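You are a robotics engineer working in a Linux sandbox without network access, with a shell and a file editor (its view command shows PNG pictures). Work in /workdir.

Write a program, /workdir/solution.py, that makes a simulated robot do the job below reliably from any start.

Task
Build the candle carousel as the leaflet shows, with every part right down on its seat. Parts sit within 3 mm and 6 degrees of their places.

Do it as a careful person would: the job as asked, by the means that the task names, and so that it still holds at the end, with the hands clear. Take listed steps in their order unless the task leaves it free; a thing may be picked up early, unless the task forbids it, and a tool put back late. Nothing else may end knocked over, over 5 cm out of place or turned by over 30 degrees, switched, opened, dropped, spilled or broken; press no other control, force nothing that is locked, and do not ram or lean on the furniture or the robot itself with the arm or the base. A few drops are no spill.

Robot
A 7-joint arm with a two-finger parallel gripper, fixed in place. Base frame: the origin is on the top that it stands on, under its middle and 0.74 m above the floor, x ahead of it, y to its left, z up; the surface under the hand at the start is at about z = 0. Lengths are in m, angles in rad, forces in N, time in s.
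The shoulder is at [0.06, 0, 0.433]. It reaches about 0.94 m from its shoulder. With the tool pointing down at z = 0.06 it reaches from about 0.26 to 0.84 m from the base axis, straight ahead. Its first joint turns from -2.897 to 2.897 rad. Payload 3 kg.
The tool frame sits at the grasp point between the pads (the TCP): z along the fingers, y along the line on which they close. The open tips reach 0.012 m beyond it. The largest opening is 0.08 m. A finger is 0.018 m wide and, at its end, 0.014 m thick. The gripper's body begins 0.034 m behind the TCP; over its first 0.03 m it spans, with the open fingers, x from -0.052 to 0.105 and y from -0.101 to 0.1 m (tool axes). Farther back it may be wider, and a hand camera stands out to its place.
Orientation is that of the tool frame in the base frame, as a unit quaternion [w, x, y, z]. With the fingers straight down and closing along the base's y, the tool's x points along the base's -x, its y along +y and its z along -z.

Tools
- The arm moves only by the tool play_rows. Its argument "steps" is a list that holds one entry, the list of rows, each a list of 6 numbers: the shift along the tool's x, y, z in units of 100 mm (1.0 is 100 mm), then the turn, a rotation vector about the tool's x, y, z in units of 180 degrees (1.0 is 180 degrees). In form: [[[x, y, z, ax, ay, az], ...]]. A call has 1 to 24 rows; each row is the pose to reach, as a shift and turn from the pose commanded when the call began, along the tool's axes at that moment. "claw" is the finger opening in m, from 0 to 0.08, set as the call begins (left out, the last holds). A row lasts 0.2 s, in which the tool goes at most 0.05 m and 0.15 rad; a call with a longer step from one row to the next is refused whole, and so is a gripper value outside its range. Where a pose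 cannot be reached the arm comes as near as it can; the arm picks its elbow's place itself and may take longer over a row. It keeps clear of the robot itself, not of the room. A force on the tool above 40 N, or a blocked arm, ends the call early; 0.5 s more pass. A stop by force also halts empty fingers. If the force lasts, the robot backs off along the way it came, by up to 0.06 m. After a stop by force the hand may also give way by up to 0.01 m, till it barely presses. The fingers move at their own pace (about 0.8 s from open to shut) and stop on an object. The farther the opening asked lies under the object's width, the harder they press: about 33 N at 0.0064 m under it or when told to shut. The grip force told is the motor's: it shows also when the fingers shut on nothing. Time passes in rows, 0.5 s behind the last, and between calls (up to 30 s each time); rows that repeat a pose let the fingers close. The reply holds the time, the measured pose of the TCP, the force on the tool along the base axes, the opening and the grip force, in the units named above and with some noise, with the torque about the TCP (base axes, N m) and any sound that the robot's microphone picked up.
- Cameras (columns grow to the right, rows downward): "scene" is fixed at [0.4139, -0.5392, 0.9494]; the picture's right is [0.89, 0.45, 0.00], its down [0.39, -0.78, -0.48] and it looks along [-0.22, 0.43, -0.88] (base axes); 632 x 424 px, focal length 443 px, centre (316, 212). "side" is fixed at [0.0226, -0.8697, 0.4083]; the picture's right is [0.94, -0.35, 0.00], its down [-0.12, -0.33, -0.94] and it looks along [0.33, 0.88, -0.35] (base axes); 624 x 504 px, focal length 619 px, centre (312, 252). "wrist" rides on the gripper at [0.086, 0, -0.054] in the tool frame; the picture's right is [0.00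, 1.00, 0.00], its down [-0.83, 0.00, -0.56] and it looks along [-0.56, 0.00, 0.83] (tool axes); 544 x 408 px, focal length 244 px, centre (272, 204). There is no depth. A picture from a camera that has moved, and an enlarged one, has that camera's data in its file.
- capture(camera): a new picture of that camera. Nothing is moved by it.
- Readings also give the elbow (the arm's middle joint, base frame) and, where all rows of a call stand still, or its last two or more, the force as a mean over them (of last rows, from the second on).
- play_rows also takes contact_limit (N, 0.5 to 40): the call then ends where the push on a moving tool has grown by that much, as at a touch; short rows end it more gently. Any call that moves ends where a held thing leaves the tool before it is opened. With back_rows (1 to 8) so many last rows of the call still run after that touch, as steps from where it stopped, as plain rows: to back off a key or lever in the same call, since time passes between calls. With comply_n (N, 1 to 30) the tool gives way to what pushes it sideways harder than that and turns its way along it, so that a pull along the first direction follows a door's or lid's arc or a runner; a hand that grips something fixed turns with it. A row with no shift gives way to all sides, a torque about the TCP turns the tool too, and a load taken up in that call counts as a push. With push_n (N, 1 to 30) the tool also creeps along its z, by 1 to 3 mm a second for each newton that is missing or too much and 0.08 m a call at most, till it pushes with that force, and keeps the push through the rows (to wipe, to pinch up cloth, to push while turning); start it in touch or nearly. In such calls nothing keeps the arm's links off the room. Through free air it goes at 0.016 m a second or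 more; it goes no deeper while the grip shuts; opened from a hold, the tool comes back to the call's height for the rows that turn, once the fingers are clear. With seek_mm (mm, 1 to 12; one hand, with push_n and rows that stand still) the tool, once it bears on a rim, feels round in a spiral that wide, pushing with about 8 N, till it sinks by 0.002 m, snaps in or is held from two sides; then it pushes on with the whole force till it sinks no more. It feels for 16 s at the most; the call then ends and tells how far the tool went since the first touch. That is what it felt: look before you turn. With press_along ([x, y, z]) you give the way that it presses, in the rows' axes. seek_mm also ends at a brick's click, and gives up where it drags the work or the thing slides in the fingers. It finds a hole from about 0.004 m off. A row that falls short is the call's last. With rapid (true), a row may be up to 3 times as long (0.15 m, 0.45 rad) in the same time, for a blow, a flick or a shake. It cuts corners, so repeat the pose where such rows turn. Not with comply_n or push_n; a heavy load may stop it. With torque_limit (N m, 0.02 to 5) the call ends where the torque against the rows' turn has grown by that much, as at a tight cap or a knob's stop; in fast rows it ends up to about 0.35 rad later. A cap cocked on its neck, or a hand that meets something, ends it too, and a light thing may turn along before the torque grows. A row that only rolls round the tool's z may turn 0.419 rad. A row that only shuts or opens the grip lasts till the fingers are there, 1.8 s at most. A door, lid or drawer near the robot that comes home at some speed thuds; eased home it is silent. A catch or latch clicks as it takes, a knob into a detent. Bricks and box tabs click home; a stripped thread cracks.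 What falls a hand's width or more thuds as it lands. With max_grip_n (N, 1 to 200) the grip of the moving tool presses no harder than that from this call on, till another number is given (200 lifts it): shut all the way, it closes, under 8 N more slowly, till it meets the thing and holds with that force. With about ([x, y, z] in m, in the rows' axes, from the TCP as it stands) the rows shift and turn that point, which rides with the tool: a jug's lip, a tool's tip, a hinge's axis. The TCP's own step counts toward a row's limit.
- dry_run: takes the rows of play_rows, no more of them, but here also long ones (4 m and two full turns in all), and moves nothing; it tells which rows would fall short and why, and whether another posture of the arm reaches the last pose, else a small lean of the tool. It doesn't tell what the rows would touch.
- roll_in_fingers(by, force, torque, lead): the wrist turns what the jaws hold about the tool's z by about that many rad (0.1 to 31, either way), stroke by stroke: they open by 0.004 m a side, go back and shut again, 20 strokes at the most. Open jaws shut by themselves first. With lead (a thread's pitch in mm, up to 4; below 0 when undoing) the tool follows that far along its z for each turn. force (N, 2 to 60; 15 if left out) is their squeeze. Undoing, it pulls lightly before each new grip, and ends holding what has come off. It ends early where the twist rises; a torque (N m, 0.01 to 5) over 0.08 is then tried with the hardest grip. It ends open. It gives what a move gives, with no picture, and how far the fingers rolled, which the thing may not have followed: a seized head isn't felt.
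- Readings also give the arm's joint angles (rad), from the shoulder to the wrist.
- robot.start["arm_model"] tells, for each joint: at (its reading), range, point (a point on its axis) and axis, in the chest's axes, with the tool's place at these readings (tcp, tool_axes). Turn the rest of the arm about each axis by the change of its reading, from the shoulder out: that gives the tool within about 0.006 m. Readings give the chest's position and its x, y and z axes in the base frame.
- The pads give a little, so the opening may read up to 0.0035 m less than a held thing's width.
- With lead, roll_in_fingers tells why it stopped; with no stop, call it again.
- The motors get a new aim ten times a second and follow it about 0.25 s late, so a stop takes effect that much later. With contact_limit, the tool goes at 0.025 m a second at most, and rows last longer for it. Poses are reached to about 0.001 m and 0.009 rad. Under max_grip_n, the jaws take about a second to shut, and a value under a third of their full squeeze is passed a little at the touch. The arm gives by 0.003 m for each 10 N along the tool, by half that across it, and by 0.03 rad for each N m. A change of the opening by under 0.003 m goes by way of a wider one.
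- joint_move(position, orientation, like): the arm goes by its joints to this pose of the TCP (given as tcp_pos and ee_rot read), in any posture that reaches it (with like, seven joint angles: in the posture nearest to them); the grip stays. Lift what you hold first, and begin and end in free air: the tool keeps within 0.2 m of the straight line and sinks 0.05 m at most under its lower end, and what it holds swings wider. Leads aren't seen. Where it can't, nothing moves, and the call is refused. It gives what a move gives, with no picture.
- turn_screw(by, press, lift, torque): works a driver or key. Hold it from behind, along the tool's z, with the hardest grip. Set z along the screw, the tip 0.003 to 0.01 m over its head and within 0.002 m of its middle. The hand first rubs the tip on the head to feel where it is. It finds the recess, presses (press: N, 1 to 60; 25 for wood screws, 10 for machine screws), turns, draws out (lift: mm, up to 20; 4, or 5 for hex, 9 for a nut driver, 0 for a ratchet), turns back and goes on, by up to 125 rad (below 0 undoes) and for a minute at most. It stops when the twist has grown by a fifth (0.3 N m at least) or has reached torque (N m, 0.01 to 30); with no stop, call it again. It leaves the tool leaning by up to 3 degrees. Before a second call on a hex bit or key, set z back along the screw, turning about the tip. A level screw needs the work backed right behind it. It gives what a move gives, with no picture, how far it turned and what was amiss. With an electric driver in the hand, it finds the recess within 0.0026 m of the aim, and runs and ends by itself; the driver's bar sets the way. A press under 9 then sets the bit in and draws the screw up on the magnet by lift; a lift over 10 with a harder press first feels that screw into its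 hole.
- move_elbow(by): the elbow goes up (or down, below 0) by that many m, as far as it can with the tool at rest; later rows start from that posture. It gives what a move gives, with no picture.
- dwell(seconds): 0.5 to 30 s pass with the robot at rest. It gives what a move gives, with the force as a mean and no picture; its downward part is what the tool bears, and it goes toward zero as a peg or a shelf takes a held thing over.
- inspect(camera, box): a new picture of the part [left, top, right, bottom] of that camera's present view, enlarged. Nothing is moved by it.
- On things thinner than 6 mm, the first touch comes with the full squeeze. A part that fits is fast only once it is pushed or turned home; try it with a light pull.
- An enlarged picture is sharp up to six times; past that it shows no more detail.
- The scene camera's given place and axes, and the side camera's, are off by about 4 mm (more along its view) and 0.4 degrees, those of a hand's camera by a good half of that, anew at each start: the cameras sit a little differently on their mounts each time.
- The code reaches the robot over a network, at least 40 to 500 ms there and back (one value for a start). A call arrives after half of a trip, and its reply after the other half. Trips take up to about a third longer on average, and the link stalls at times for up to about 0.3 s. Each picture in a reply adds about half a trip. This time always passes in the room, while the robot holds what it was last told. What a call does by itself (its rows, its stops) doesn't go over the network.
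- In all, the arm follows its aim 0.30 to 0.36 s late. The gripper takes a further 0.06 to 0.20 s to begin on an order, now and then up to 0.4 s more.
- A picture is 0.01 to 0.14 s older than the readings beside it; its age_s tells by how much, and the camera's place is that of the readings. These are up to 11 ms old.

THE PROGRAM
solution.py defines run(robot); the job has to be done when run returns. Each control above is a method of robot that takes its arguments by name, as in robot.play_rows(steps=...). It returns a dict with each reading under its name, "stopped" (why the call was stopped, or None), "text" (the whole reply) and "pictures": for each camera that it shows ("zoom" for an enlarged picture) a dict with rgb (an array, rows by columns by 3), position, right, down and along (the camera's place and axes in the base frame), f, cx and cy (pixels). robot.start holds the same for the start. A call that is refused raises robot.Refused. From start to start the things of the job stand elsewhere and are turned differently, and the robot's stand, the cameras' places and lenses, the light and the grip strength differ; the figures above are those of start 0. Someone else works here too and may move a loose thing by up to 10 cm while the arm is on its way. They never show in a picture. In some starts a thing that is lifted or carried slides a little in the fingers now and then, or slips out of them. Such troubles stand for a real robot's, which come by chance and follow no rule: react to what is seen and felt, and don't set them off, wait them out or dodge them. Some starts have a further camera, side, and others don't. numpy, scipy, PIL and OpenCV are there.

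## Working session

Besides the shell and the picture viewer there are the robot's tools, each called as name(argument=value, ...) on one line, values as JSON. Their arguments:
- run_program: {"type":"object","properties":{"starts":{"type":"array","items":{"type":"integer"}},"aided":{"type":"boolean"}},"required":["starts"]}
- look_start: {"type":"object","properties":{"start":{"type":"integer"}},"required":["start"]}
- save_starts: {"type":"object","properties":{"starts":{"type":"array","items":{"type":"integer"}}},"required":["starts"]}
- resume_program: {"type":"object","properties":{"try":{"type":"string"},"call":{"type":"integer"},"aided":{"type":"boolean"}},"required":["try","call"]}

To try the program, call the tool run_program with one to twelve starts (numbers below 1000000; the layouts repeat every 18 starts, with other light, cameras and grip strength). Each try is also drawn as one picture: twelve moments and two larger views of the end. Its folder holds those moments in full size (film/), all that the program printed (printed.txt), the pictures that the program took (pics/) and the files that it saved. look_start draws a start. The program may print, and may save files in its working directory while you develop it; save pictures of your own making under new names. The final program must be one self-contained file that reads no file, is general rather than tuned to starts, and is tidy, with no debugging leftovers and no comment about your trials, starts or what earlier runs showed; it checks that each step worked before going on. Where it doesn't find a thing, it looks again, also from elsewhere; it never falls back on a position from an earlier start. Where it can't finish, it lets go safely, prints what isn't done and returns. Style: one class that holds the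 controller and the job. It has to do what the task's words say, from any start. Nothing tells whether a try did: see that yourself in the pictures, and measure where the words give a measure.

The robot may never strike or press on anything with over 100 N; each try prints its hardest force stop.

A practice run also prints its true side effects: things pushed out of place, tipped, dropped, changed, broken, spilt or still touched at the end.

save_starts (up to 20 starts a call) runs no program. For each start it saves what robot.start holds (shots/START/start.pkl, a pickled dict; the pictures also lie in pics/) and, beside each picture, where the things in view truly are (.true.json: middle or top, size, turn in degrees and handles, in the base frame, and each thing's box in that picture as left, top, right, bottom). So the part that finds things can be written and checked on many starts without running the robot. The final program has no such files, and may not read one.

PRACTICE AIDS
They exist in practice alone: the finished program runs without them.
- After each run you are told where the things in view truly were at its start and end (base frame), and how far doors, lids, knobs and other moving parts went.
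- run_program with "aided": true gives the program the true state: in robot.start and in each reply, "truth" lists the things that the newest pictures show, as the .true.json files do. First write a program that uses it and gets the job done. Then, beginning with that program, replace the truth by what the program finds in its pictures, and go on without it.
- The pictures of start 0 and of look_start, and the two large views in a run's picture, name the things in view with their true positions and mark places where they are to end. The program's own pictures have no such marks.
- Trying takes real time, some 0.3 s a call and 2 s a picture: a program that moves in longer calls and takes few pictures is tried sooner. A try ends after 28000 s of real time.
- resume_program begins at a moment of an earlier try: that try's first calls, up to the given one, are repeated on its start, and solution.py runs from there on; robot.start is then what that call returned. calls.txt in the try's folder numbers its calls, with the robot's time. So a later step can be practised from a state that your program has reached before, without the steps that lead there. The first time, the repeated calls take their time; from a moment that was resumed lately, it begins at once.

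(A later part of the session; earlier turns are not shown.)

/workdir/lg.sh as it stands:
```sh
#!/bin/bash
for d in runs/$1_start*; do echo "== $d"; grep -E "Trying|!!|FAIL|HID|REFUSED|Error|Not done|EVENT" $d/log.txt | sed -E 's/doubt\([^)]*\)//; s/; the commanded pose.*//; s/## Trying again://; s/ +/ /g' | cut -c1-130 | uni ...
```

run_program(starts=[2,3,4,6,7,8,9,10,11,12,13,14], aided=true)

```text
start 2: the program ran to its end; ended at 864 s after 480 calls; force stops 0; side effects: none; picture: runs/019_start2/film.png
truly, at the start (base frame, m): carousel base middle [0.264, 0.09, 0.02], turned -92.0 degrees; turntable middle [0.186, -0.162, 0.088], turned -81.0 degrees; fir tree middle [0.29, 0.461, 0.031], turned -66.0 degrees; gnome middle [0.501, 0.302, 0.032], turned 102.0 degrees; turned pillar middle [0.417, 0.444, 0.077], turned -96.0 degrees; candle cup middle [0.146, -0.445, 0.015], turned 170.0 degrees; thin candle middle [0.365, 0.449, 0.048], turned -96.0 degrees; turned pillar middle [0.412, 0.394, 0.077], turned -96.0 degrees; candle cup middle [0.183, -0.279, 0.015], turned 142.0 degrees; thin candle middle [0.36, 0.4, 0.048], turned -96.0 degrees; turned pillar middle [0.406, 0.344, 0.077], turned -96.0 degrees; candle cup middle [0.02, -0.304, 0.015], turned -48.0 degrees; thin candle middle [0.355, 0.35, 0.048], turned -96.0 degrees; turned pillar middle [0.401, 0.295, 0.077], turned -96.0 degrees; candle cup middle [0.335, -0.106, 0.015], turned 25.0 degrees; thin candle middle [0.349, 0.3, 0.048], turned -96.0 degrees
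truly, at the end (base frame, m): carousel base middle [0.362, 0.049, 0.02], turned -52.0 degrees; turntable middle [0.362, 0.049, 0.113], turned 40.0 degrees; fir tree middle [0.387, 0.07, 0.073], turned -138.0 degrees; gnome middle [0.336, 0.028, 0.074], turned -69.0 degrees; turned pillar middle [0.43, 0.041, 0.088], turned -128.0 degrees; candle cup middle [0.419, -0.024, 0.038], turned -33.0 degrees; thin candle middle [0.419, -0.024, 0.075], turned 142.0 degrees; turned pillar middle [0.354, -0.018, 0.088], turned -67.0 degrees; candle cup middle [0.305, 0.123, 0.038], turned 1.0 degrees; thin candle middle [0.288, -0.008, 0.075], turned -22.0 degrees; turned pillar middle [0.294, 0.057, 0.088], turned -155.0 degrees; candle cup middle [0.288, -0.008, 0.038], turned -71.0 degrees; thin candle middle [0.305, 0.123, 0.075], turned 22.0 degrees; turned pillar middle [0.371, 0.117, 0.088], turned -13.0 degrees; candle cup middle [0.435, 0.106, 0.038], turned 108.0 degrees; thin candle middle [0.435, 0.106, 0.075], turned -23.0 degrees
The carousel is built.
real 714 s, in calls 540 s

start 3: the program ran to its end; ended at 790 s after 526 calls; force stops 0; side effects: none; picture: runs/019_start3/film.png
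truly, at the start (base frame, m): carousel base middle [0.239, 0.09, 0.02], turned -88.0 degrees; turntable middle [0.207, -0.159, 0.088], turned -85.0 degrees; fir tree middle [0.424, 0.089, 0.031], turned -75.0 degrees; gnome middle [0.039, 0.353, 0.032], turned -93.0 degrees; turned pillar middle [0.402, 0.44, 0.077], turned -98.0 degrees; candle cup middle [0.391, 0.002, 0.015], turned 166.0 degrees; thin candle middle [0.35, 0.448, 0.048], turned -98.0 degrees; turned pillar middle [0.395, 0.391, 0.077], turned -98.0 degrees; candle cup middle [0.206, -0.289, 0.015], turned -49.0 degrees; thin candle middle [0.343, 0.398, 0.048], turned -98.0 degrees; turned pillar middle [0.388, 0.341, 0.077], turned -98.0 degrees; candle cup middle [0.134, -0.262, 0.015], turned -121.0 degrees; thin candle middle [0.336, 0.349, 0.048], turned -98.0 degrees; turned pillar middle [0.381, 0.292, 0.077], turned -98.0 degrees; candle cup middle [0.306, -0.111, 0.015], turned 119.0 degrees; thin candle middle [0.329, 0.299, 0.048], turned -98.0 degrees
truly, at the end (base frame, m): carousel base middle [0.36, 0.13, 0.02], turned -125.0 degrees; turntable middle [0.36, 0.131, 0.113], turned -35.0 degrees; fir tree middle [0.386, 0.111, 0.073], turned -138.0 degrees; gnome middle [0.333, 0.15, 0.074], turned -40.0 degrees; turned pillar middle [0.372, 0.064, 0.088], turned 145.0 degrees; candle cup middle [0.436, 0.076, 0.038], turned -169.0 degrees; thin candle middle [0.307, 0.054, 0.075], turned 25.0 degrees; turned pillar middle [0.293, 0.119, 0.088], turned -140.0 degrees; candle cup middle [0.284, 0.184, 0.038], turned 171.0 degrees; thin candle middle [0.283, 0.184, 0.075], turned 70.0 degrees; turned pillar middle [0.348, 0.197, 0.088], turned 24.0 degrees; candle cup middle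 [0.307, 0.054, 0.038], turned -141.0 degrees; thin candle middle [0.414, 0.207, 0.075], turned 115.0 degrees; turned pillar middle [0.427, 0.142, 0.088], turned -20.0 degrees; candle cup middle [0.414, 0.207, 0.038], turned 129.0 degrees; thin candle middle [0.436, 0.076, 0.075], turned 60.0 degrees
The carousel is built.
real 676 s, in calls 506 s

start 4: the program ran to its end; ended at 1454 s after 834 calls; force stops 0; side effects: none; picture: runs/019_start4/film.png
truly, at the start (base frame, m): carousel base middle [0.259, 0.133, 0.02], turned -86.0 degrees; turntable middle [0.209, -0.09, 0.088], turned -90.0 degrees; fir tree middle [0.322, 0.542, 0.031], turned 164.0 degrees; gnome middle [0.133, 0.529, 0.032], turned 165.0 degrees; turned pillar middle [0.403, 0.468, 0.077], turned -82.0 degrees; candle cup middle [0.19, -0.213, 0.015], turned -93.0 degrees; thin candle middle [0.351, 0.461, 0.048], turned -82.0 degrees; turned pillar middle [0.41, 0.418, 0.077], turned -82.0 degrees; candle cup middle [0.315, -0.411, 0.015], turned -148.0 degrees; thin candle middle [0.358, 0.411, 0.048], turned -82.0 degrees; turned pillar middle [0.417, 0.369, 0.077], turned -82.0 degrees; candle cup middle [0.128, -0.269, 0.015], turned -114.0 degrees; thin candle middle [0.365, 0.362, 0.048], turned -82.0 degrees; turned pillar middle [0.423, 0.319, 0.077], turned -82.0 degrees; candle cup middle [0.359, -0.085, 0.015], turned 73.0 degrees; thin candle middle [0.372, 0.312, 0.048], turned -82.0 degrees
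truly, at the end (base frame, m): carousel base middle [0.342, 0.093, 0.02], turned -127.0 degrees; turntable middle [0.342, 0.093, 0.113], turned -35.0 degrees; fir tree middle [0.369, 0.074, 0.073], turned 68.0 degrees; gnome middle [0.315, 0.112, 0.074], turned 143.0 degrees; turned pillar middle [0.275, 0.083, 0.088], turned -174.0 degrees; candle cup middle [0.398, 0.167, 0.038], turned 19.0 degrees; thin candle middle [0.287, 0.018, 0.075], turned 65.0 degrees; turned pillar middle [0.352, 0.026, 0.088], turned 117.0 degrees; candle cup middle [0.287, 0.018, 0.038], turned -65.0 degrees; thin candle middle [0.269, 0.149, 0.075], turned 58.0 degrees; turned pillar middle [0.332, 0.16, 0.088], turned 22.0 degrees; candle cup middle [0.268, 0.149, 0.038], turned 135.0 degrees; thin candle middle [0.398, 0.167, 0.075], turned -5.0 degrees; turned pillar middle [0.41, 0.103, 0.088], turned -7.0 degrees; candle cup middle [0.417, 0.037, 0.038], turned 51.0 degrees; thin candle middle [0.417, 0.037, 0.075], turned -117.0 degrees
The carousel is built.
real 1182 s, in calls 972 s

start 6: the program ran to its end; ended at 763 s after 514 calls; force stops 0; side effects: none; picture: runs/019_start6/film.png
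truly, at the start (base frame, m): carousel base middle [0.272, 0.078, 0.02], turned -89.0 degrees; turntable middle [0.166, -0.143, 0.088], turned -82.0 degrees; fir tree middle [0.233, 0.503, 0.031], turned -82.0 degrees; gnome middle [0.562, 0.394, 0.032], turned 103.0 degrees; turned pillar middle [0.371, 0.427, 0.077], turned -91.0 degrees; candle cup middle [0.362, -0.078, 0.015], turned -155.0 degrees; thin candle middle [0.319, 0.429, 0.048], turned -91.0 degrees; turned pillar middle [0.37, 0.377, 0.077], turned -91.0 degrees; candle cup middle [0.103, -0.275, 0.015], turned 8.0 degrees; thin candle middle [0.318, 0.379, 0.048], turned -91.0 degrees; turned pillar middle [0.369, 0.327, 0.077], turned -91.0 degrees; candle cup middle [0.187, -0.306, 0.015], turned 11.0 degrees; thin candle middle [0.317, 0.329, 0.048], turned -91.0 degrees; turned pillar middle [0.368, 0.278, 0.077], turned -91.0 degrees; candle cup middle [0.435, 0.071, 0.015], turned -158.0 degrees; thin candle middle [0.316, 0.279, 0.048], turned -91.0 degrees
truly, at the end (base frame, m): carousel base middle [0.351, 0.078, 0.02], turned -46.0 degrees; turntable middle [0.35, 0.078, 0.113], turned 44.0 degrees; fir tree middle [0.374, 0.101, 0.073], turned 156.0 degrees; gnome middle [0.327, 0.056, 0.074], turned 102.0 degrees; turned pillar middle [0.419, 0.077, 0.088], turned -121.0 degrees; candle cup middle [0.417, 0.143, 0.038], turned -81.0 degrees; thin candle middle [0.416, 0.011, 0.075], turned 162.0 degrees; turned pillar middle [0.349, 0.01, 0.088], turned -61.0 degrees; candle cup middle [0.416, 0.012, 0.038], turned 6.0 degrees; thin candle middle [0.283, 0.014, 0.075], turned -15.0 degrees; turned pillar middle [0.282, 0.079, 0.088], turned -136.0 degrees; candle cup middle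 [0.284, 0.014, 0.038], turned -34.0 degrees; thin candle middle [0.286, 0.146, 0.075], turned 28.0 degrees; turned pillar middle [0.352, 0.146, 0.088], turned -16.0 degrees; candle cup middle [0.286, 0.145, 0.038], turned -113.0 degrees; thin candle middle [0.418, 0.143, 0.075], turned 120.0 degrees
The carousel is built.
real 655 s, in calls 497 s

start 7: the program ran to its end; ended at 759 s after 485 calls; force stops 0; side effects: none; picture: runs/019_start7/film.png
truly, at the start (base frame, m): carousel base middle [0.275, 0.07, 0.02], turned -90.0 degrees; turntable middle [0.174, -0.154, 0.088], turned -53.0 degrees; fir tree middle [0.227, 0.589, 0.031], turned 72.0 degrees; gnome middle [0.443, 0.188, 0.032], turned -63.0 degrees; turned pillar middle [0.42, 0.411, 0.077], turned -95.0 degrees; candle cup middle [0.096, -0.335, 0.015], turned -32.0 degrees; thin candle middle [0.368, 0.415, 0.048], turned -95.0 degrees; turned pillar middle [0.416, 0.361, 0.077], turned -95.0 degrees; candle cup middle [0.218, -0.342, 0.015], turned 6.0 degrees; thin candle middle [0.364, 0.365, 0.048], turned -95.0 degrees; turned pillar middle [0.411, 0.311, 0.077], turned -95.0 degrees; candle cup middle [0.13, -0.458, 0.015], turned -13.0 degrees; thin candle middle [0.36, 0.316, 0.048], turned -95.0 degrees; turned pillar middle [0.407, 0.261, 0.077], turned -95.0 degrees; candle cup middle [0.389, -0.086, 0.015], turned -103.0 degrees; thin candle middle [0.355, 0.266, 0.048], turned -95.0 degrees
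truly, at the end (base frame, m): carousel base middle [0.352, 0.07, 0.02], turned -49.0 degrees; turntable middle [0.352, 0.07, 0.113], turned -46.0 degrees; fir tree middle [0.375, 0.046, 0.073], turned 25.0 degrees; gnome middle [0.329, 0.093, 0.074], turned 55.0 degrees; turned pillar middle [0.358, 0.137, 0.088], turned -110.0 degrees; candle cup middle [0.413, -0.001, 0.038], turned 9.0 degrees; thin candle middle [0.422, 0.13, 0.075], turned -124.0 degrees; turned pillar middle [0.42, 0.064, 0.088], turned -19.0 degrees; candle cup middle [0.281, 0.009, 0.038], turned 47.0 degrees; thin candle middle [0.413, -0.001, 0.075], turned -94.0 degrees; turned pillar middle [0.347, 0.002, 0.088], turned -65.0 degrees; candle cup middle [0.422, 0.13, 0.038], turned 27.0 degrees; thin candle middle [0.281, 0.01, 0.075], turned -5.0 degrees; turned pillar middle [0.284, 0.075, 0.088], turned 40.0 degrees; candle cup middle [0.291, 0.14, 0.038], turned 43.0 degrees; thin candle middle [0.291, 0.14, 0.075], turned 177.0 degrees
The carousel is built.
real 675 s, in calls 500 s

start 8: the program ran to its end; ended at 831 s after 550 calls; force stops 0; side effects: none; picture: runs/019_start8/film.png
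truly, at the start (base frame, m): carousel base middle [0.236, 0.199, 0.02], turned -87.0 degrees; turntable middle [0.191, -0.046, 0.088], turned -100.0 degrees; fir tree middle [0.342, 0.611, 0.031], turned 62.0 degrees; gnome middle [0.154, 0.596, 0.032], turned 77.0 degrees; turned pillar middle [0.469, 0.501, 0.077], turned -91.0 degrees; candle cup middle [0.175, -0.23, 0.015], turned -155.0 degrees; thin candle middle [0.417, 0.502, 0.048], turned -91.0 degrees; turned pillar middle [0.468, 0.451, 0.077], turned -91.0 degrees; candle cup middle [0.075, -0.223, 0.015], turned 2.0 degrees; thin candle middle [0.416, 0.452, 0.048], turned -91.0 degrees; turned pillar middle [0.467, 0.401, 0.077], turned -91.0 degrees; candle cup middle [0.394, 0.043, 0.015], turned 127.0 degrees; thin candle middle [0.415, 0.402, 0.048], turned -91.0 degrees; turned pillar middle [0.466, 0.351, 0.077], turned -91.0 degrees; candle cup middle [0.396, 0.119, 0.015], turned 27.0 degrees; thin candle middle [0.414, 0.352, 0.048], turned -91.0 degrees
truly, at the end (base frame, m): carousel base middle [0.338, 0.138, 0.02], turned -122.0 degrees; turntable middle [0.338, 0.138, 0.113], turned -34.0 degrees; fir tree middle [0.365, 0.12, 0.073], turned -31.0 degrees; turned pillar middle [0.353, 0.072, 0.088], turned 103.0 degrees; candle cup middle [0.388, 0.217, 0.038], turned -38.0 degrees; thin candle middle [0.289, 0.06, 0.075], turned 57.0 degrees; turned pillar middle [0.272, 0.123, 0.088], turned -152.0 degrees; candle cup middle [0.26, 0.188, 0.038], turned -134.0 degrees; thin candle middle [0.26, 0.188, 0.075], turned 73.0 degrees; turned pillar middle [0.323, 0.204, 0.088], turned 28.0 degrees; candle cup middle [0.289, 0.06, 0.038], turned 27.0 degrees; thin candle middle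 [0.388, 0.217, 0.075], turned -2.0 degrees; turned pillar middle [0.404, 0.153, 0.088], turned -2.0 degrees; candle cup middle [0.417, 0.089, 0.038], turned 11.0 degrees; thin candle middle [0.417, 0.089, 0.075], turned -92.0 degrees; top cross middle [0.338, 0.139, 0.144], turned -77.0 degrees
The carousel is built.
real 720 s, in calls 538 s

start 9: the program ran to its end; ended at 803 s after 474 calls; force stops 0; side effects: none; picture: runs/019_start9/film.png
truly, at the start (base frame, m): carousel base middle [0.291, -0.002, 0.02], turned -90.0 degrees; turntable middle [0.162, -0.241, 0.088], turned -96.0 degrees; fir tree middle [0.593, 0.289, 0.031], turned -130.0 degrees; gnome middle [0.576, 0.229, 0.032], turned -114.0 degrees; turned pillar middle [0.497, 0.242, 0.077], turned -90.0 degrees; candle cup middle [-0.004, -0.349, 0.015], turned -72.0 degrees; thin candle middle [0.445, 0.242, 0.048], turned -90.0 degrees; turned pillar middle [0.497, 0.192, 0.077], turned -90.0 degrees; candle cup middle [0.184, -0.504, 0.015], turned -62.0 degrees; thin candle middle [0.445, 0.192, 0.048], turned -90.0 degrees; turned pillar middle [0.497, 0.142, 0.077], turned -90.0 degrees; candle cup middle [0.118, -0.437, 0.015], turned 34.0 degrees; thin candle middle [0.445, 0.142, 0.048], turned -90.0 degrees; turned pillar middle [0.497, 0.092, 0.077], turned -90.0 degrees; candle cup middle [0.347, -0.2, 0.015], turned -86.0 degrees; thin candle middle [0.445, 0.092, 0.048], turned -90.0 degrees
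truly, at the end (base frame, m): carousel base middle [0.351, -0.061, 0.02], turned -59.0 degrees; turntable middle [0.351, -0.061, 0.113], turned -57.0 degrees; fir tree middle [0.368, -0.089, 0.073], turned 67.0 degrees; gnome middle [0.332, -0.034, 0.074], turned -96.0 degrees; turned pillar middle [0.368, 0.004, 0.088], turned -90.0 degrees; candle cup middle [0.271, -0.109, 0.038], turned -9.0 degrees; thin candle middle [0.431, -0.015, 0.075], turned -89.0 degrees; turned pillar middle [0.417, -0.078, 0.088], turned -29.0 degrees; candle cup middle [0.398, -0.142, 0.038], turned -76.0 degrees; thin candle middle [0.398, -0.142, 0.075], turned -103.0 degrees; turned pillar middle [0.334, -0.128, 0.088], turned -74.0 degrees; candle cup middle [0.303, 0.018, 0.038], turned -100.0 degrees; thin candle middle [0.271, -0.109, 0.075], turned 166.0 degrees; turned pillar middle [0.285, -0.044, 0.088], turned 91.0 degrees; candle cup middle [0.43, -0.014, 0.038], turned 154.0 degrees; thin candle middle [0.303, 0.018, 0.075], turned 16.0 degrees
The carousel is built.
real 682 s, in calls 513 s

start 10: the program ran to its end; ended at 857 s after 568 calls; force stops 0; side effects: none; picture: runs/019_start10/film.png
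truly, at the start (base frame, m): carousel base middle [0.317, 0.181, 0.02], turned -94.0 degrees; turntable middle [0.257, -0.021, 0.088], turned -88.0 degrees; fir tree middle [0.149, 0.635, 0.031], turned -179.0 degrees; gnome middle [0.535, 0.456, 0.032], turned -2.0 degrees; turned pillar middle [0.432, 0.498, 0.077], turned -97.0 degrees; candle cup middle [0.179, -0.304, 0.015], turned 86.0 degrees; thin candle middle [0.38, 0.505, 0.048], turned -97.0 degrees; turned pillar middle [0.425, 0.449, 0.077], turned -97.0 degrees; candle cup middle [0.201, -0.173, 0.015], turned 27.0 degrees; thin candle middle [0.374, 0.455, 0.048], turned -97.0 degrees; turned pillar middle [0.419, 0.399, 0.077], turned -97.0 degrees; candle cup middle [0.197, -0.235, 0.015], turned 138.0 degrees; thin candle middle [0.367, 0.406, 0.048], turned -97.0 degrees; turned pillar middle [0.413, 0.35, 0.077], turned -97.0 degrees; candle cup middle [0.497, 0.265, 0.015], turned 52.0 degrees; thin candle middle [0.361, 0.356, 0.048], turned -97.0 degrees
truly, at the end (base frame, m): carousel base middle [0.357, 0.181, 0.02], turned -103.0 degrees; turntable middle [0.357, 0.181, 0.113], turned -114.0 degrees; fir tree middle [0.343, 0.151, 0.073], turned -69.0 degrees; gnome middle [0.37, 0.211, 0.074], turned -26.0 degrees; turned pillar middle [0.415, 0.217, 0.088], turned -125.0 degrees; candle cup middle [0.448, 0.159, 0.038], turned 178.0 degrees; thin candle middle [0.448, 0.159, 0.075], turned -178.0 degrees; turned pillar middle [0.393, 0.123, 0.088], turned -28.0 degrees; candle cup middle [0.266, 0.202, 0.038], turned -122.0 degrees; thin candle middle [0.337, 0.09, 0.075], turned -149.0 degrees; turned pillar middle [0.299, 0.145, 0.088], turned -148.0 degrees; candle cup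 middle [0.336, 0.09, 0.038], turned 110.0 degrees; thin candle middle [0.266, 0.202, 0.075], turned -149.0 degrees; turned pillar middle [0.321, 0.239, 0.088], turned 17.0 degrees; candle cup middle [0.378, 0.271, 0.038], turned 155.0 degrees; thin candle middle [0.377, 0.271, 0.075], turned 122.0 degrees
The carousel is built.
real 794 s, in calls 594 s

start 11: the program ran to its end; ended at 907 s after 498 calls; force stops 0; side effects: none; picture: runs/019_start11/film.png
truly, at the start (base frame, m): carousel base middle [0.275, 0.07, 0.02], turned -90.0 degrees; turntable middle [0.224, -0.177, 0.088], turned -87.0 degrees; fir tree middle [0.252, 0.508, 0.031], turned 109.0 degrees; gnome middle [0.15, 0.56, 0.032], turned -62.0 degrees; turned pillar middle [0.423, 0.385, 0.077], turned -93.0 degrees; candle cup middle [0.357, -0.115, 0.015], turned 71.0 degrees; thin candle middle [0.371, 0.387, 0.048], turned -93.0 degrees; turned pillar middle [0.42, 0.335, 0.077], turned -93.0 degrees; candle cup middle [0.098, -0.253, 0.015], turned -76.0 degrees; thin candle middle [0.368, 0.337, 0.048], turned -93.0 degrees; turned pillar middle [0.418, 0.285, 0.077], turned -93.0 degrees; candle cup middle [0.158, -0.377, 0.015], turned 40.0 degrees; thin candle middle [0.366, 0.287, 0.048], turned -93.0 degrees; turned pillar middle [0.416, 0.235, 0.077], turned -93.0 degrees; candle cup middle [0.423, 0.001, 0.015], turned -89.0 degrees; thin candle middle [0.364, 0.238, 0.048], turned -93.0 degrees
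truly, at the end (base frame, m): carousel base middle [0.333, -0.009, 0.02], turned -49.0 degrees; turntable middle [0.333, -0.009, 0.113], turned 41.0 degrees; fir tree middle [0.358, 0.013, 0.073], turned 149.0 degrees; gnome middle [0.308, -0.03, 0.074], turned 10.0 degrees; turned pillar middle [0.401, -0.014, 0.088], turned -139.0 degrees; candle cup middle [0.394, -0.079, 0.038], turned -69.0 degrees; thin candle middle [0.394, -0.079, 0.075], turned 161.0 degrees; turned pillar middle [0.328, -0.077, 0.088], turned -64.0 degrees; candle cup middle [0.272, 0.062, 0.038], turned 129.0 degrees; thin candle middle [0.263, -0.069, 0.075], turned 177.0 degrees; turned pillar middle [0.265, -0.004, 0.088], turned -97.0 degrees; candle cup middle [0.263, -0.069, 0.038], turned 96.0 degrees; thin candle middle [0.272, 0.062, 0.075], turned 176.0 degrees; turned pillar middle [0.338, 0.059, 0.088], turned -19.0 degrees; candle cup middle [0.403, 0.052, 0.038], turned -63.0 degrees; thin candle middle [0.403, 0.053, 0.075], turned -34.0 degrees
The carousel is built.
real 742 s, in calls 570 s

start 12: the program ran to its end; ended at 814 s after 503 calls; force stops 0; side effects: none; picture: runs/019_start12/film.png
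truly, at the start (base frame, m): carousel base middle [0.254, 0.084, 0.02], turned -86.0 degrees; turntable middle [0.193, -0.15, 0.088], turned -67.0 degrees; fir tree middle [0.459, 0.465, 0.031], turned -89.0 degrees; gnome middle [0.211, 0.55, 0.032], turned 158.0 degrees; turned pillar middle [0.381, 0.44, 0.077], turned -83.0 degrees; candle cup middle [0.193, -0.284, 0.015], turned -163.0 degrees; thin candle middle [0.33, 0.434, 0.048], turned -83.0 degrees; turned pillar middle [0.387, 0.39, 0.077], turned -83.0 degrees; candle cup middle [0.098, -0.324, 0.015], turned 63.0 degrees; thin candle middle [0.336, 0.384, 0.048], turned -83.0 degrees; turned pillar middle [0.393, 0.34, 0.077], turned -83.0 degrees; candle cup middle [0.177, -0.38, 0.015], turned 30.0 degrees; thin candle middle [0.341, 0.334, 0.048], turned -83.0 degrees; turned pillar middle [0.399, 0.291, 0.077], turned -83.0 degrees; candle cup middle [0.413, 0.053, 0.015], turned -39.0 degrees; thin candle middle [0.347, 0.285, 0.048], turned -83.0 degrees
truly, at the end (base frame, m): carousel base middle [0.374, 0.125, 0.02], turned -98.0 degrees; turntable middle [0.374, 0.125, 0.113], turned -11.0 degrees; fir tree middle [0.406, 0.119, 0.073], turned -129.0 degrees; gnome middle [0.341, 0.132, 0.074], turned 118.0 degrees; turned pillar middle [0.415, 0.071, 0.088], turned 172.0 degrees; candle cup middle [0.387, 0.218, 0.038], turned 23.0 degrees; thin candle middle [0.36, 0.033, 0.075], turned 110.0 degrees; turned pillar middle [0.319, 0.085, 0.088], turned -128.0 degrees; candle cup middle [0.282, 0.139, 0.038], turned -65.0 degrees; thin candle middle [0.282, 0.139, 0.075], turned 119.0 degrees; turned pillar middle [0.333, 0.18, 0.088], turned 51.0 degrees; candle cup middle [0.36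, 0.033, 0.038], turned -9.0 degrees; thin candle middle [0.387, 0.217, 0.075], turned 10.0 degrees; turned pillar middle [0.428, 0.166, 0.088], turned -8.0 degrees; candle cup middle [0.466, 0.112, 0.038], turned 147.0 degrees; thin candle middle [0.466, 0.112, 0.075], turned -158.0 degrees
The carousel is built.
real 714 s, in calls 539 s

start 13: the program ran to its end; ended at 789 s after 494 calls; force stops 0; side effects: none; picture: runs/019_start13/film.png
truly, at the start (base frame, m): carousel base middle [0.242, 0.281, 0.02], turned -87.0 degrees; turntable middle [0.205, 0.045, 0.088], turned -84.0 degrees; fir tree middle [0.526, 0.361, 0.031], turned -152.0 degrees; gnome middle [0.227, 0.705, 0.032], turned 5.0 degrees; turned pillar middle [0.356, 0.62, 0.077], turned -79.0 degrees; candle cup middle [0.418, 0.136, 0.015], turned -93.0 degrees; thin candle middle [0.305, 0.61, 0.048], turned -79.0 degrees; turned pillar middle [0.365, 0.571, 0.077], turned -79.0 degrees; candle cup middle [0.309, -0.205, 0.015], turned 76.0 degrees; thin candle middle [0.314, 0.561, 0.048], turned -79.0 degrees; turned pillar middle [0.375, 0.522, 0.077], turned -79.0 degrees; candle cup middle [0.245, -0.26, 0.015], turned -116.0 degrees; thin candle middle [0.324, 0.512, 0.048], turned -79.0 degrees; turned pillar middle [0.384, 0.473, 0.077], turned -79.0 degrees; candle cup middle [0.417, 0.274, 0.015], turned -159.0 degrees; thin candle middle [0.333, 0.463, 0.048], turned -79.0 degrees
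truly, at the end (base frame, m): carousel base middle [0.243, 0.299, 0.02], turned -90.0 degrees; turntable middle [0.243, 0.299, 0.113], turned -108.0 degrees; fir tree middle [0.233, 0.267, 0.073], turned -6.0 degrees; gnome middle [0.253, 0.33, 0.074], turned -92.0 degrees; turned pillar middle [0.29, 0.347, 0.088], turned -164.0 degrees; candle cup middle [0.15, 0.298, 0.038], turned 178.0 degrees; thin candle middle [0.336, 0.3, 0.075], turned 166.0 degrees; turned pillar middle [0.291, 0.251, 0.088], turned -15.0 degrees; candle cup middle [0.244, 0.206, 0.038], turned -167.0 degrees; thin candle middle [0.243, 0.205, 0.075], turned -135.0 degrees; turned pillar middle [0.195, 0.251, 0.088], turned -89.0 degrees; candle cup middle [0.336, 0.3, 0.038], turned -114.0 degrees; thin candle middle [0.149, 0.299, 0.075], turned 46.0 degrees; turned pillar middle [0.195, 0.346, 0.088], turned 45.0 degrees; candle cup middle [0.242, 0.392, 0.038], turned -137.0 degrees; thin candle middle [0.242, 0.392, 0.075], turned 15.0 degrees
The carousel is built.
real 648 s, in calls 493 s

start 14: the program ran to its end; ended at 848 s after 522 calls; force stops 0; side effects: none; picture: runs/019_start14/film.png
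truly, at the start (base frame, m): carousel base middle [0.256, 0.084, 0.02], turned -93.0 degrees; turntable middle [0.189, -0.154, 0.088], turned -71.0 degrees; fir tree middle [0.398, 0.546, 0.031], turned 103.0 degrees; gnome middle [0.169, 0.451, 0.032], turned -10.0 degrees; turned pillar middle [0.401, 0.452, 0.077], turned -85.0 degrees; candle cup middle [0.199, -0.346, 0.015], turned 72.0 degrees; thin candle middle [0.349, 0.448, 0.048], turned -85.0 degrees; turned pillar middle [0.405, 0.402, 0.077], turned -85.0 degrees; candle cup middle [0.373, -0.089, 0.015], turned -111.0 degrees; thin candle middle [0.353, 0.398, 0.048], turned -85.0 degrees; turned pillar middle [0.409, 0.352, 0.077], turned -85.0 degrees; candle cup middle [0.402, -0.397, 0.015], turned 87.0 degrees; thin candle middle [0.357, 0.348, 0.048], turned -85.0 degrees; turned pillar middle [0.413, 0.302, 0.077], turned -85.0 degrees; candle cup middle [-0.014, -0.236, 0.015], turned 95.0 degrees; thin candle middle [0.361, 0.298, 0.048], turned -85.0 degrees
truly, at the end (base frame, m): carousel base middle [0.336, 0.085, 0.02], turned -131.0 degrees; turntable middle [0.336, 0.085, 0.113], turned -42.0 degrees; fir tree middle [0.36, 0.063, 0.073], turned -11.0 degrees; gnome middle [0.311, 0.107, 0.074], turned 68.0 degrees; turned pillar middle [0.34, 0.017, 0.088], turned 153.0 degrees; candle cup middle [0.397, 0.155, 0.038], turned 165.0 degrees; thin candle middle [0.275, 0.015, 0.075], turned 48.0 degrees; turned pillar middle [0.268, 0.081, 0.088], turned -148.0 degrees; candle cup middle [0.405, 0.023, 0.038], turned -92.0 degrees; thin candle middle [0.267, 0.147, 0.075], turned 64.0 degrees; turned pillar middle [0.332, 0.153, 0.088], turned 18.0 degrees; candle cup middle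 [0.275, 0.015, 0.038], turned -53.0 degrees; thin candle middle [0.397, 0.155, 0.075], turned -11.0 degrees; turned pillar middle [0.404, 0.089, 0.088], turned -12.0 degrees; candle cup middle [0.266, 0.147, 0.038], turned 8.0 degrees; thin candle middle [0.405, 0.023, 0.075], turned -86.0 degrees
The carousel is built.
real 704 s, in calls 532 s
```

```bash
cd /workdir; sed -i 's/FAIL|HID|/FAIL|/; s/; echo "  shorts:".*; done/; done/' lg.sh; ./lg.sh 019 40 | grep -v "otherwise than"; cp -r src src_019
```

```text
== runs/019_start10
 48 see turntable FAIL 0.08/222 d(-5.2 3.7 -0.1) z1.1 err(57.5 -17.8 0.7) dyaw 1.9
 the turntable is not seen at its place.
 66 EVENT recognise turntable True 0.96/996 z88 tilt 0 err(-1.6 1.0 0.5) dyaw -0.2
      2  the fir tree does not go down on its seat.
== runs/019_start11
 REFUSED 323 joint_move it found no way there; nothing moved [-1.81 0.61 0.61 2.82 -2.56 0.08 0.58] [ 0.243 -0.086 0.108]
 REFUSED 324 joint_move it found no way there; nothing moved [-1.81 0.61 0.61 2.82 -2.56 0.08 0.58] [ 0.243 -0.086 0.108]
 REFUSED 325 joint_move it found no way there; nothing moved [-1.81 0.61 0.61 2.82 -2.56 0.08 0.58] [ 0.243 -0.086 0.108]
 REFUSED 326 joint_move it found no way there; nothing moved [-1.81 0.61 0.61 2.82 -2.56 0.08 0.58] [ 0.243 -0.086 0.108]
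 REFUSED 414 joint_move it found no way there; nothing moved [-1.64 -0.26 0.73 2.85 -2.17 -0.38 -2.65] [ 0.302 -0.152 0.255]
 REFUSED 414 joint_move it found no way there; nothing moved [-1.19 -0.14 0.63 2.8 -1.6 -0.14 -2.04] [ 0.426 -0.113 0.263]
 REFUSED 416 joint_move it found no way there; nothing moved [-1.64 -0.26 0.73 2.85 -2.17 -0.38 -2.65] [ 0.302 -0.152 0.255]
== runs/019_start12
== runs/019_start13
 REFUSED 100 joint_move it found no way there; nothing moved [-0.16 -0.22 0.83 2.76 -2.26 -0.18 -0.36] [0.277 0.255 0.253]
 REFUSED 101 joint_move it found no way there; nothing moved [-0.16 -0.22 0.83 2.76 -2.26 -0.18 -0.36] [0.277 0.255 0.253]
 REFUSED 104 joint_move it found no way there; nothing moved [ 0.36 0.26 0.46 2.8 -2.35 0.32 -0.46] [0.224 0.243 0.128]
 !! 244 play_rows stopped in row 8: the held thing left the tool
 the candle cup has slipped out of the fingers.
 263 EVENT recognise candle cup True 0.94/620 z16 tilt 1 err(0.6 -0.3 1.0)
== runs/019_start14
 !! 308 joint_move the held thing left the tool
 the candle cup has slipped out of the fingers.
 327 EVENT recognise candle cup True 0.98/760 z16 tilt 114 err(0.8 -0.9 0.8) tilt 113
 !! 474 joint_move the held thing left the tool
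 the fan wheel has slipped out of the fingers.
 492 EVENT recognise fan wheel True 0.98/3670 z28 tilt 0 
== runs/019_start2
 36 see base FAIL 0.06/1096 d(0.4 0.1 -0.2) z1.5 err(-69.0 48.3 1.2) dyaw -4.7
 the base is not seen at its place.
 55 EVENT recognise base True 0.93/1844 z21 tilt 0 err(0.4 -0.9 0.9) dyaw 0.4
== runs/019_start3
 76 see base FAIL 0.20/507 d(-1.3 0.6 -0.4) z0.7 err(9.1 49.9 0.6) dyaw 0.1
 the base is not between the fingers.
 96 EVENT recognise base True 0.91/1962 z21 tilt 0 err(0.9 0.5 0.8) dyaw 0.0
== runs/019_start4
      3  the pillar does not go down on its seat.
 the candle does not go down on its seat.
      2  the candle is not seen clearly in the fingers.
 589 see candle FAIL 0.16/141 d(-4.6 -2.0 -0.0) z1.7 err(28.0 28.0 30.8) tilt 90
 the candle is not seen at its place.
 607 EVENT recognise candle True 0.98/376 z9 tilt 90 err(-0.8 -0.6 1.6) tilt 90
 REFUSED 715 joint_move it found no way there; nothing moved [ 1.78 0.65 -0.32 2.68 2.05 -0.37 -2.93] [0.269 0.166 0.135]
 REFUSED 715 joint_move it found no way there; nothing moved [ 1.89 0.58 -0.6 2.69 1.63 -0.08 -2.27] [0.318 0.228 0.135]
 the candle does not go down on its seat.
== runs/019_start6
      2  the candle is not between the fingers.
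== runs/019_start7
 the fan wheel is not where it was.
 284 EVENT recognise fan wheel True 0.98/3796 z27 tilt 0 
== runs/019_start8
 39 see candle cup FAIL 0.00/149 d(-0.3 1.2 -0.0) z1.4 err(-2.0 -77.4 1.4)
 the candle cup is not between the fingers.
 58 EVENT recognise candle cup True 0.87/626 z16 tilt 0 err(-0.4 -1.0 1.4)
 REFUSED 249 joint_move it found no way there; nothing moved [-1.06 0.47 0.63 2.58 -2.29 -0.4 -2.75] [0.384 0.045 0.2 ]
== runs/019_start9
 REFUSED 150 joint_move it found no way there; nothing moved [ 1.45 0.42 -0.71 2.86 2.2 -0.35 -3.29] [ 0.3 -0.031 0.201]
 REFUSED 287 joint_move it found no way there; nothing moved [-1.91 0.61 0.61 2.78 -2.48 0.06 0.58] [ 0.247 -0.124 0.11 ]
```

View /workdir/runs/019_start4/film.png

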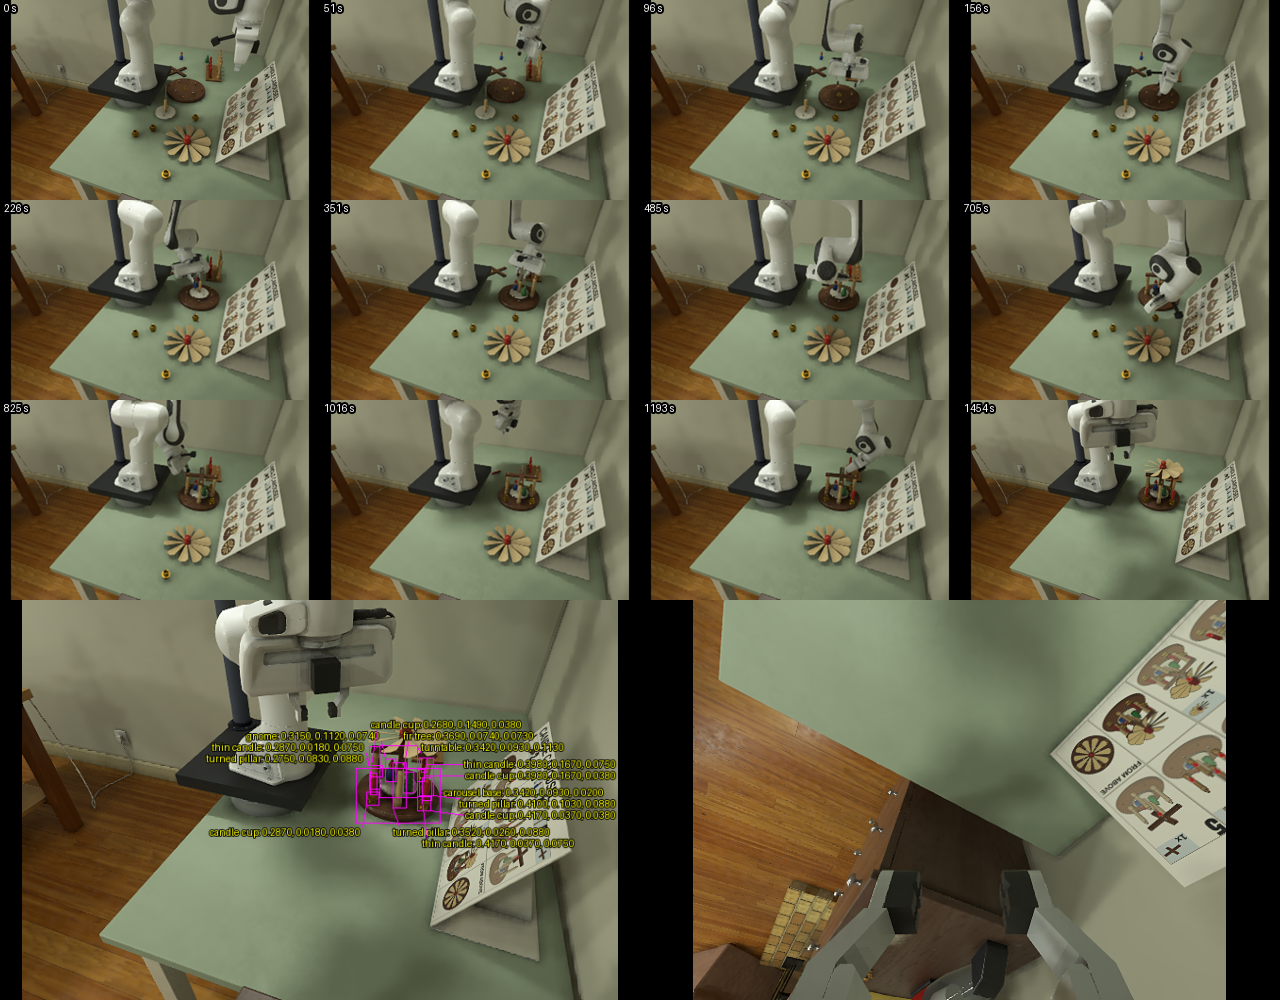

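```bash
cd /workdir && f() { sed -E 's/doubt\([^)]*\)//; s/ +/ /g; s/ out\(.*//' | cut -c1-140; }; grep -v "see base" runs/019_start4/log.txt | grep -B19 -m1 "pillar does not go" | f; echo; grep -v "see base" runs/019_start4/log.txt | grep -B19 -A4 -m1 "candle does not go" | f; echo; grep -v "see base" runs/019_start10/log.txt | grep -B28 -m1 "tree does not go" | f | head -16
```

```text
 205 see pillar 0.97/157 d(-0.3 0.2 0.6) z13.5 err(-1.2 0.0 1.0)
 213 hold 0.95/319 d(-0.5 9.4 -0.7) rot(91.2 2.8 20.4) err(-0.9 4.5 1.3)
213 PLACE pillar gap 15.7 holdy 1.2 cost 0.6 lean 57 yaw 97
 216 hold 0.94/317 d(0.1 0.1 -0.0) rot(0.8 -0.6 -0.3) err(-1.2 3.6 1.3) tilt 5
## short 14.0 [0.4, 0.5, -0.1]
 220 hold 0.91/319 d(0.3 -0.1 0.9) rot(-1.1 -1.7 -0.6) err(-0.8 3.9 0.4) tilt 5
## short 13.8 [-0.2, 0.0, -0.9]
 224 hold 0.94/343 d(2.9 0.1 1.4) rot(8.1 -23.6 -2.6) err(1.1 2.9 1.1) tilt 4
## short 13.7 [0.6, -1.2, 0.4]
 228 hold 0.97/331 d(0.8 -0.3 0.9) rot(-1.5 -7.0 -1.5) err(1.2 3.7 1.2) tilt 4
## short 14.2 [1.1, 0.2, -0.1]
 233 hold 0.99/335 d(0.2 0.1 0.6) rot(4.2 -2.0 0.1) err(1.3 2.4 1.6) tilt 4
## short 14.2 [-0.4, 1.1, -0.3]
 237 hold 1.00/333 d(0.1 0.1 0.4) rot(2.8 -0.5 -0.5) err(1.4 2.8 1.6) tilt 4
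## short 14.6 [0.4, 0.0, -0.4]
 241 hold 1.00/336 d(0.3 0.1 0.5) rot(2.1 -1.5 -0.3) err(1.5 2.7 1.1) tilt 4
## short 14.7 [-0.2, -0.4, 0.7]
 245 hold 1.00/332 d(-0.2 -0.0 0.3) rot(1.5 1.0 0.1) err(1.0 2.8 1.1) tilt 4
## short 14.8 [0.2, -0.3, 2.1]
## Trying again: the pillar does not go down on its seat.

 520 see candle 0.96/47 d(0.1 0.0 0.0) z13.5 err(-0.5 -0.4 1.5)
 527 hold 0.84/99 d(0.7 -1.0 -0.3) rot(-10.8 -15.3 -0.4) err(-0.8 -0.0 0.4)
527 PLACE candle gap 13.5 holdy 0.2 cost 0.0 lean 31 yaw 144
 531 hold 0.88/49 d(-0.4 0.2 -23.7) rot(-4.4 -3.9 -12.3) err(-1.8 0.2 -22.9) tilt 1
## short -8.0 [0.0, 0.6, -0.4]
 535 hold 0.77/107 d(-0.1 0.8 -0.0) rot(16.2 -3.9 0.6) err(-1.5 0.3 -23.3) tilt 1
## short -7.1 [0.2, -0.1, 0.2]
 540 hold 0.74/112 d(-0.3 1.5 0.4) rot(31.0 -2.7 2.9) err(-1.9 0.7 -22.3) tilt 1
## short -8.6 [0.0, 0.4, -1.5]
 545 hold 0.70/116 d(-0.3 0.7 0.1) rot(9.4 2.9 1.2) err(-3.0 0.6 -22.3) tilt 2
## short -7.5 [0.0, 0.3, -1.2]
 549 hold 0.68/128 d(-0.4 1.6 -6.3) rot(62.8 17.4 21.2) err(-1.8 -0.8 -29.2) tilt 3
## short -8.4 [-0.3, -0.6, 0.5]
 554 hold 0.57/129 d(-1.4 0.3 1.4) rot(0.5 40.6 20.1) err(-1.7 -2.4 -27.4) tilt 6
## short -8.2 [0.8, -0.3, -0.2]
 560 hold 0.66/126 d(-2.4 1.6 0.6) rot(15.5 42.5 9.6) err(-0.9 -1.7 -26.7) tilt 7
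## short -7.2 [0.3, 0.7, 0.2]
 566 hold 0.59/124 d(-1.3 2.5 -0.5) rot(50.4 26.9 -38.8) err(-0.9 -1.0 -27.2) tilt 9
## short -7.9 [0.0, 0.0, -0.4]
## Trying again: the candle does not go down on its seat.
 574 hold 0.27/128 d(-5.7 -0.3 1.3) rot(-21.6 95.2 14.4) err(-0.6 -2.9 -27.0) tilt 12
## Trying again: the candle is not seen clearly in the fingers.
 578 hold 0.29/128 d(-5.2 -0.2 1.1) rot(-18.7 85.3 11.6) err(-0.6 -2.9 -27.0) tilt 12
## Trying again: the candle is not seen clearly in the fingers.

 114 see fir tree 0.98/163 d(-0.3 -0.1 -0.6) z0.9 err(-0.9 0.9 0.9)
 122 hold 1.00/118 d(-0.4 -1.0 3.5) rot(0.8 7.6 6.0) err(-1.3 -0.3 3.3) tilt 4
 122 see turntable 0.96/228 d(-0.1 0.7 -0.9) z25.0 err(-1.5 -0.4 -0.5) dyaw 0.3
122 PLACE fir tree gap 15.6 holdy 0.6 cost 0.3 lean 62 yaw 93
 126 hold 1.00/117 d(-0.0 -0.1 0.1) rot(-0.0 2.0 0.6) err(-0.5 -0.6 4.4) tilt 3
 126 see turntable 0.97/311 d(-0.0 -0.3 0.6) z25.2 err(-1.2 -0.2 -0.3) dyaw 0.5
## short 4.3 [0.4, -0.9, 1.5]
 130 hold 1.00/126 d(-0.1 0.7 -0.5) rot(14.8 -0.0 -1.0) err(-0.7 -0.6 3.9) tilt 2
 130 see turntable 0.96/310 d(0.0 0.0 -0.0) z25.1 err(-1.4 -0.1 -0.4) dyaw 0.1
## short 4.0 [0.5, -0.7, 1.4]
 134 hold 1.00/135 d(-0.0 0.6 -0.7) rot(10.9 -0.1 0.5) err(-0.6 -0.5 3.0) tilt 1
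 134 see turntable 0.97/301 d(-0.0 -0.0 -0.0) z25.3 err(-1.3 -0.4 -0.3) dyaw 0.3
## short 11.5 [-0.7, 0.1, 1.0]
 138 hold 1.00/128 d(-0.2 -1.4 0.6) rot(-18.0 2.5 0.1) err(-0.6 0.1 3.9) tilt 4
 138 see turntable 0.98/269 d(0.0 -0.0 -0.2) z24.9 err(-1.2 0.6 -0.6) dyaw -0.1
## short 4.5 [-0.4, -0.9, 1.5]
```

```bash
cd /workdir && for d in runs/019_start*; do echo $d $(grep -m1 -E "claw': 0.0," $d/all.txt | sed -E 's/.*gap [0-9.]+ ([0-9.]+).*/\1N/') $(grep -E "##  +short" $d/log.txt | awk '{print $3}' | head -60); done; grep -B4 "not between" runs/019_start6/log.txt | cut -c1-150
```

```text
runs/019_start10 31.3N -1.0 -0.1 4.3 4.0 11.5 4.5 13.0 6.2 6.5 3.6 3.3 2.9 11.6 3.6 3.0 11.2 3.1 2.8 2.6 2.3 0.8 1.0 0.1 0.3 -2.5 0.7 -0.5 -1.7 -0.0 -1.7 11.1 11.0 13.5 13.7 -0.7 -0.7 -0.8 -0.5 -1.9
runs/019_start11 31.7N 0.4 1.4 0.5 -0.0 0.7 -0.5 1.1 -1.2 0.4 -0.4 -0.8 -0.2 -0.7 -0.2 -1.8 -1.3 -1.0 0.9
runs/019_start12 41.9N -0.1 0.4 -0.7 -0.7 1.0 -0.2 -0.2 -1.5 0.5 -0.2 -0.4 -0.8 0.5 -0.3 -0.5 9.3 9.4 11.0 11.3 10.9 10.6 9.7 -2.3 -0.7 1.3
runs/019_start13 30.5N -1.5 1.3 -0.3 1.1 -0.4 -0.6 0.0 -2.7 0.7 -0.5 -1.5 -1.2 -0.4 -2.3 -1.9 -2.6 -2.6 1.7
runs/019_start14 24.5N -1.2 0.3 -0.4 -0.3 -0.7 -0.3 -1.2 -3.0 -0.8 -0.4 -0.9 0.1 -1.9 -0.3 -2.0 -2.4 -2.0 0.6
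runs/019_start2 32.5N 0.2 0.5 0.6 0.3 0.8 -0.1 0.7 -3.1 0.4 -0.4 1.0 0.2 -0.5 -1.4 -1.4 -1.2 -0.7 2.5 2.2
runs/019_start3 39.3N -1.3 -0.3 -0.5 0.8 0.4 -1.2 -0.6 -2.5 -0.3 -1.5 -1.0 -0.9 -0.8 -1.7 -3.1 -1.6 -1.8 0.8
runs/019_start4 20.0N -0.4 -0.1 -1.8 0.9 0.8 14.0 13.8 13.7 14.2 14.2 14.6 14.7 14.8 14.5 14.8 14.3 14.4 14.8 14.4 14.3 14.5 14.3 14.4 13.9 14.6 14.6 14.6 14.6 14.6 0.0 -0.2 -2.1 -0.4 -0.6 0.8 -0.3 0.2 -8.0 -7.1 -8.6 -7.5 -8.4 -8.2 -7.2 -7.9 13.2 13.5 13.5 -0.9 -1.5 13.7 14.1 13.3 13.4 13.3 13.1 12.0 11.4 0.3 -0.6
runs/019_start6 37.6N 0.2 2.3 -0.0 0.6 0.4 0.3 1.2 -3.0 1.0 -0.6 0.4 0.4 0.5 -2.3 -2.3 -0.0 -1.5 0.6
runs/019_start7 29.6N 0.2 -1.6 -0.1 15.7 15.8 15.8 1.5 -0.0 0.6 0.4 -3.2 0.3 0.3 0.0 0.5 -0.1 -2.0 -0.8 -0.7 -1.5 2.8 2.1
runs/019_start8 30.0N 1.0 0.9 -0.9 0.8 12.3 13.2 15.2 0.9 2.2 0.4 -1.8 0.3 -1.2 0.6 -1.1 0.2 -1.5 0.2 0.0 -0.8 1.2
runs/019_start9 33.0N 0.2 0.3 -0.6 -0.2 -0.5 0.4 0.5 -1.5 0.6 -0.5 -0.9 -0.1 -0.7 -1.5 -1.0 -0.3 -1.5 0.7
368 t=527 REACH candle at (314.4 327.9 12.6) cost 0.1 lean 48 yaw 149 out(0.0 0.0 58.0) q[0.5 0.5 0.1 2.3 0.9 0.9 0.3]
   373 see rack  0.85/372 d(-0.1 1.1 0.2) z0.7 doubt(0.0 0.1 0.3) 
   373 see candle  0.93/85 d(-0.2 -0.7 -3.5) z9.3 doubt(0.3 0.3 0.7) err(-0.6 -0.4 -2.8)
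   376 see candle  1.00/34 d(0.3 0.6 4.2) z13.4 doubt(0.2 0.2 0.7) err(-0.6 -0.1 1.4)
## Trying again: the candle is not between the fingers.
--
388 t=560 REACH candle at (314.2 328.3 11.4) cost 0.1 lean 48 yaw 148 out(0.0 0.0 58.0) q[0.5 0.5 0.1 2.3 1.  0.9 0.3]
   392 see rack  0.88/375 d(0.2 -0.1 -0.0) z0.7 doubt(0.0 0.1 0.3) 
   392 see candle  0.90/87 d(0.3 0.4 -2.1) z9.3 doubt(0.4 0.4 0.7) err(-0.2 -0.4 -2.7)
   395 see candle  1.00/34 d(-0.7 0.4 3.9) z13.2 doubt(0.2 0.2 0.7) err(-0.9 -0.1 1.2)
## Trying again: the candle is not between the fingers.
```

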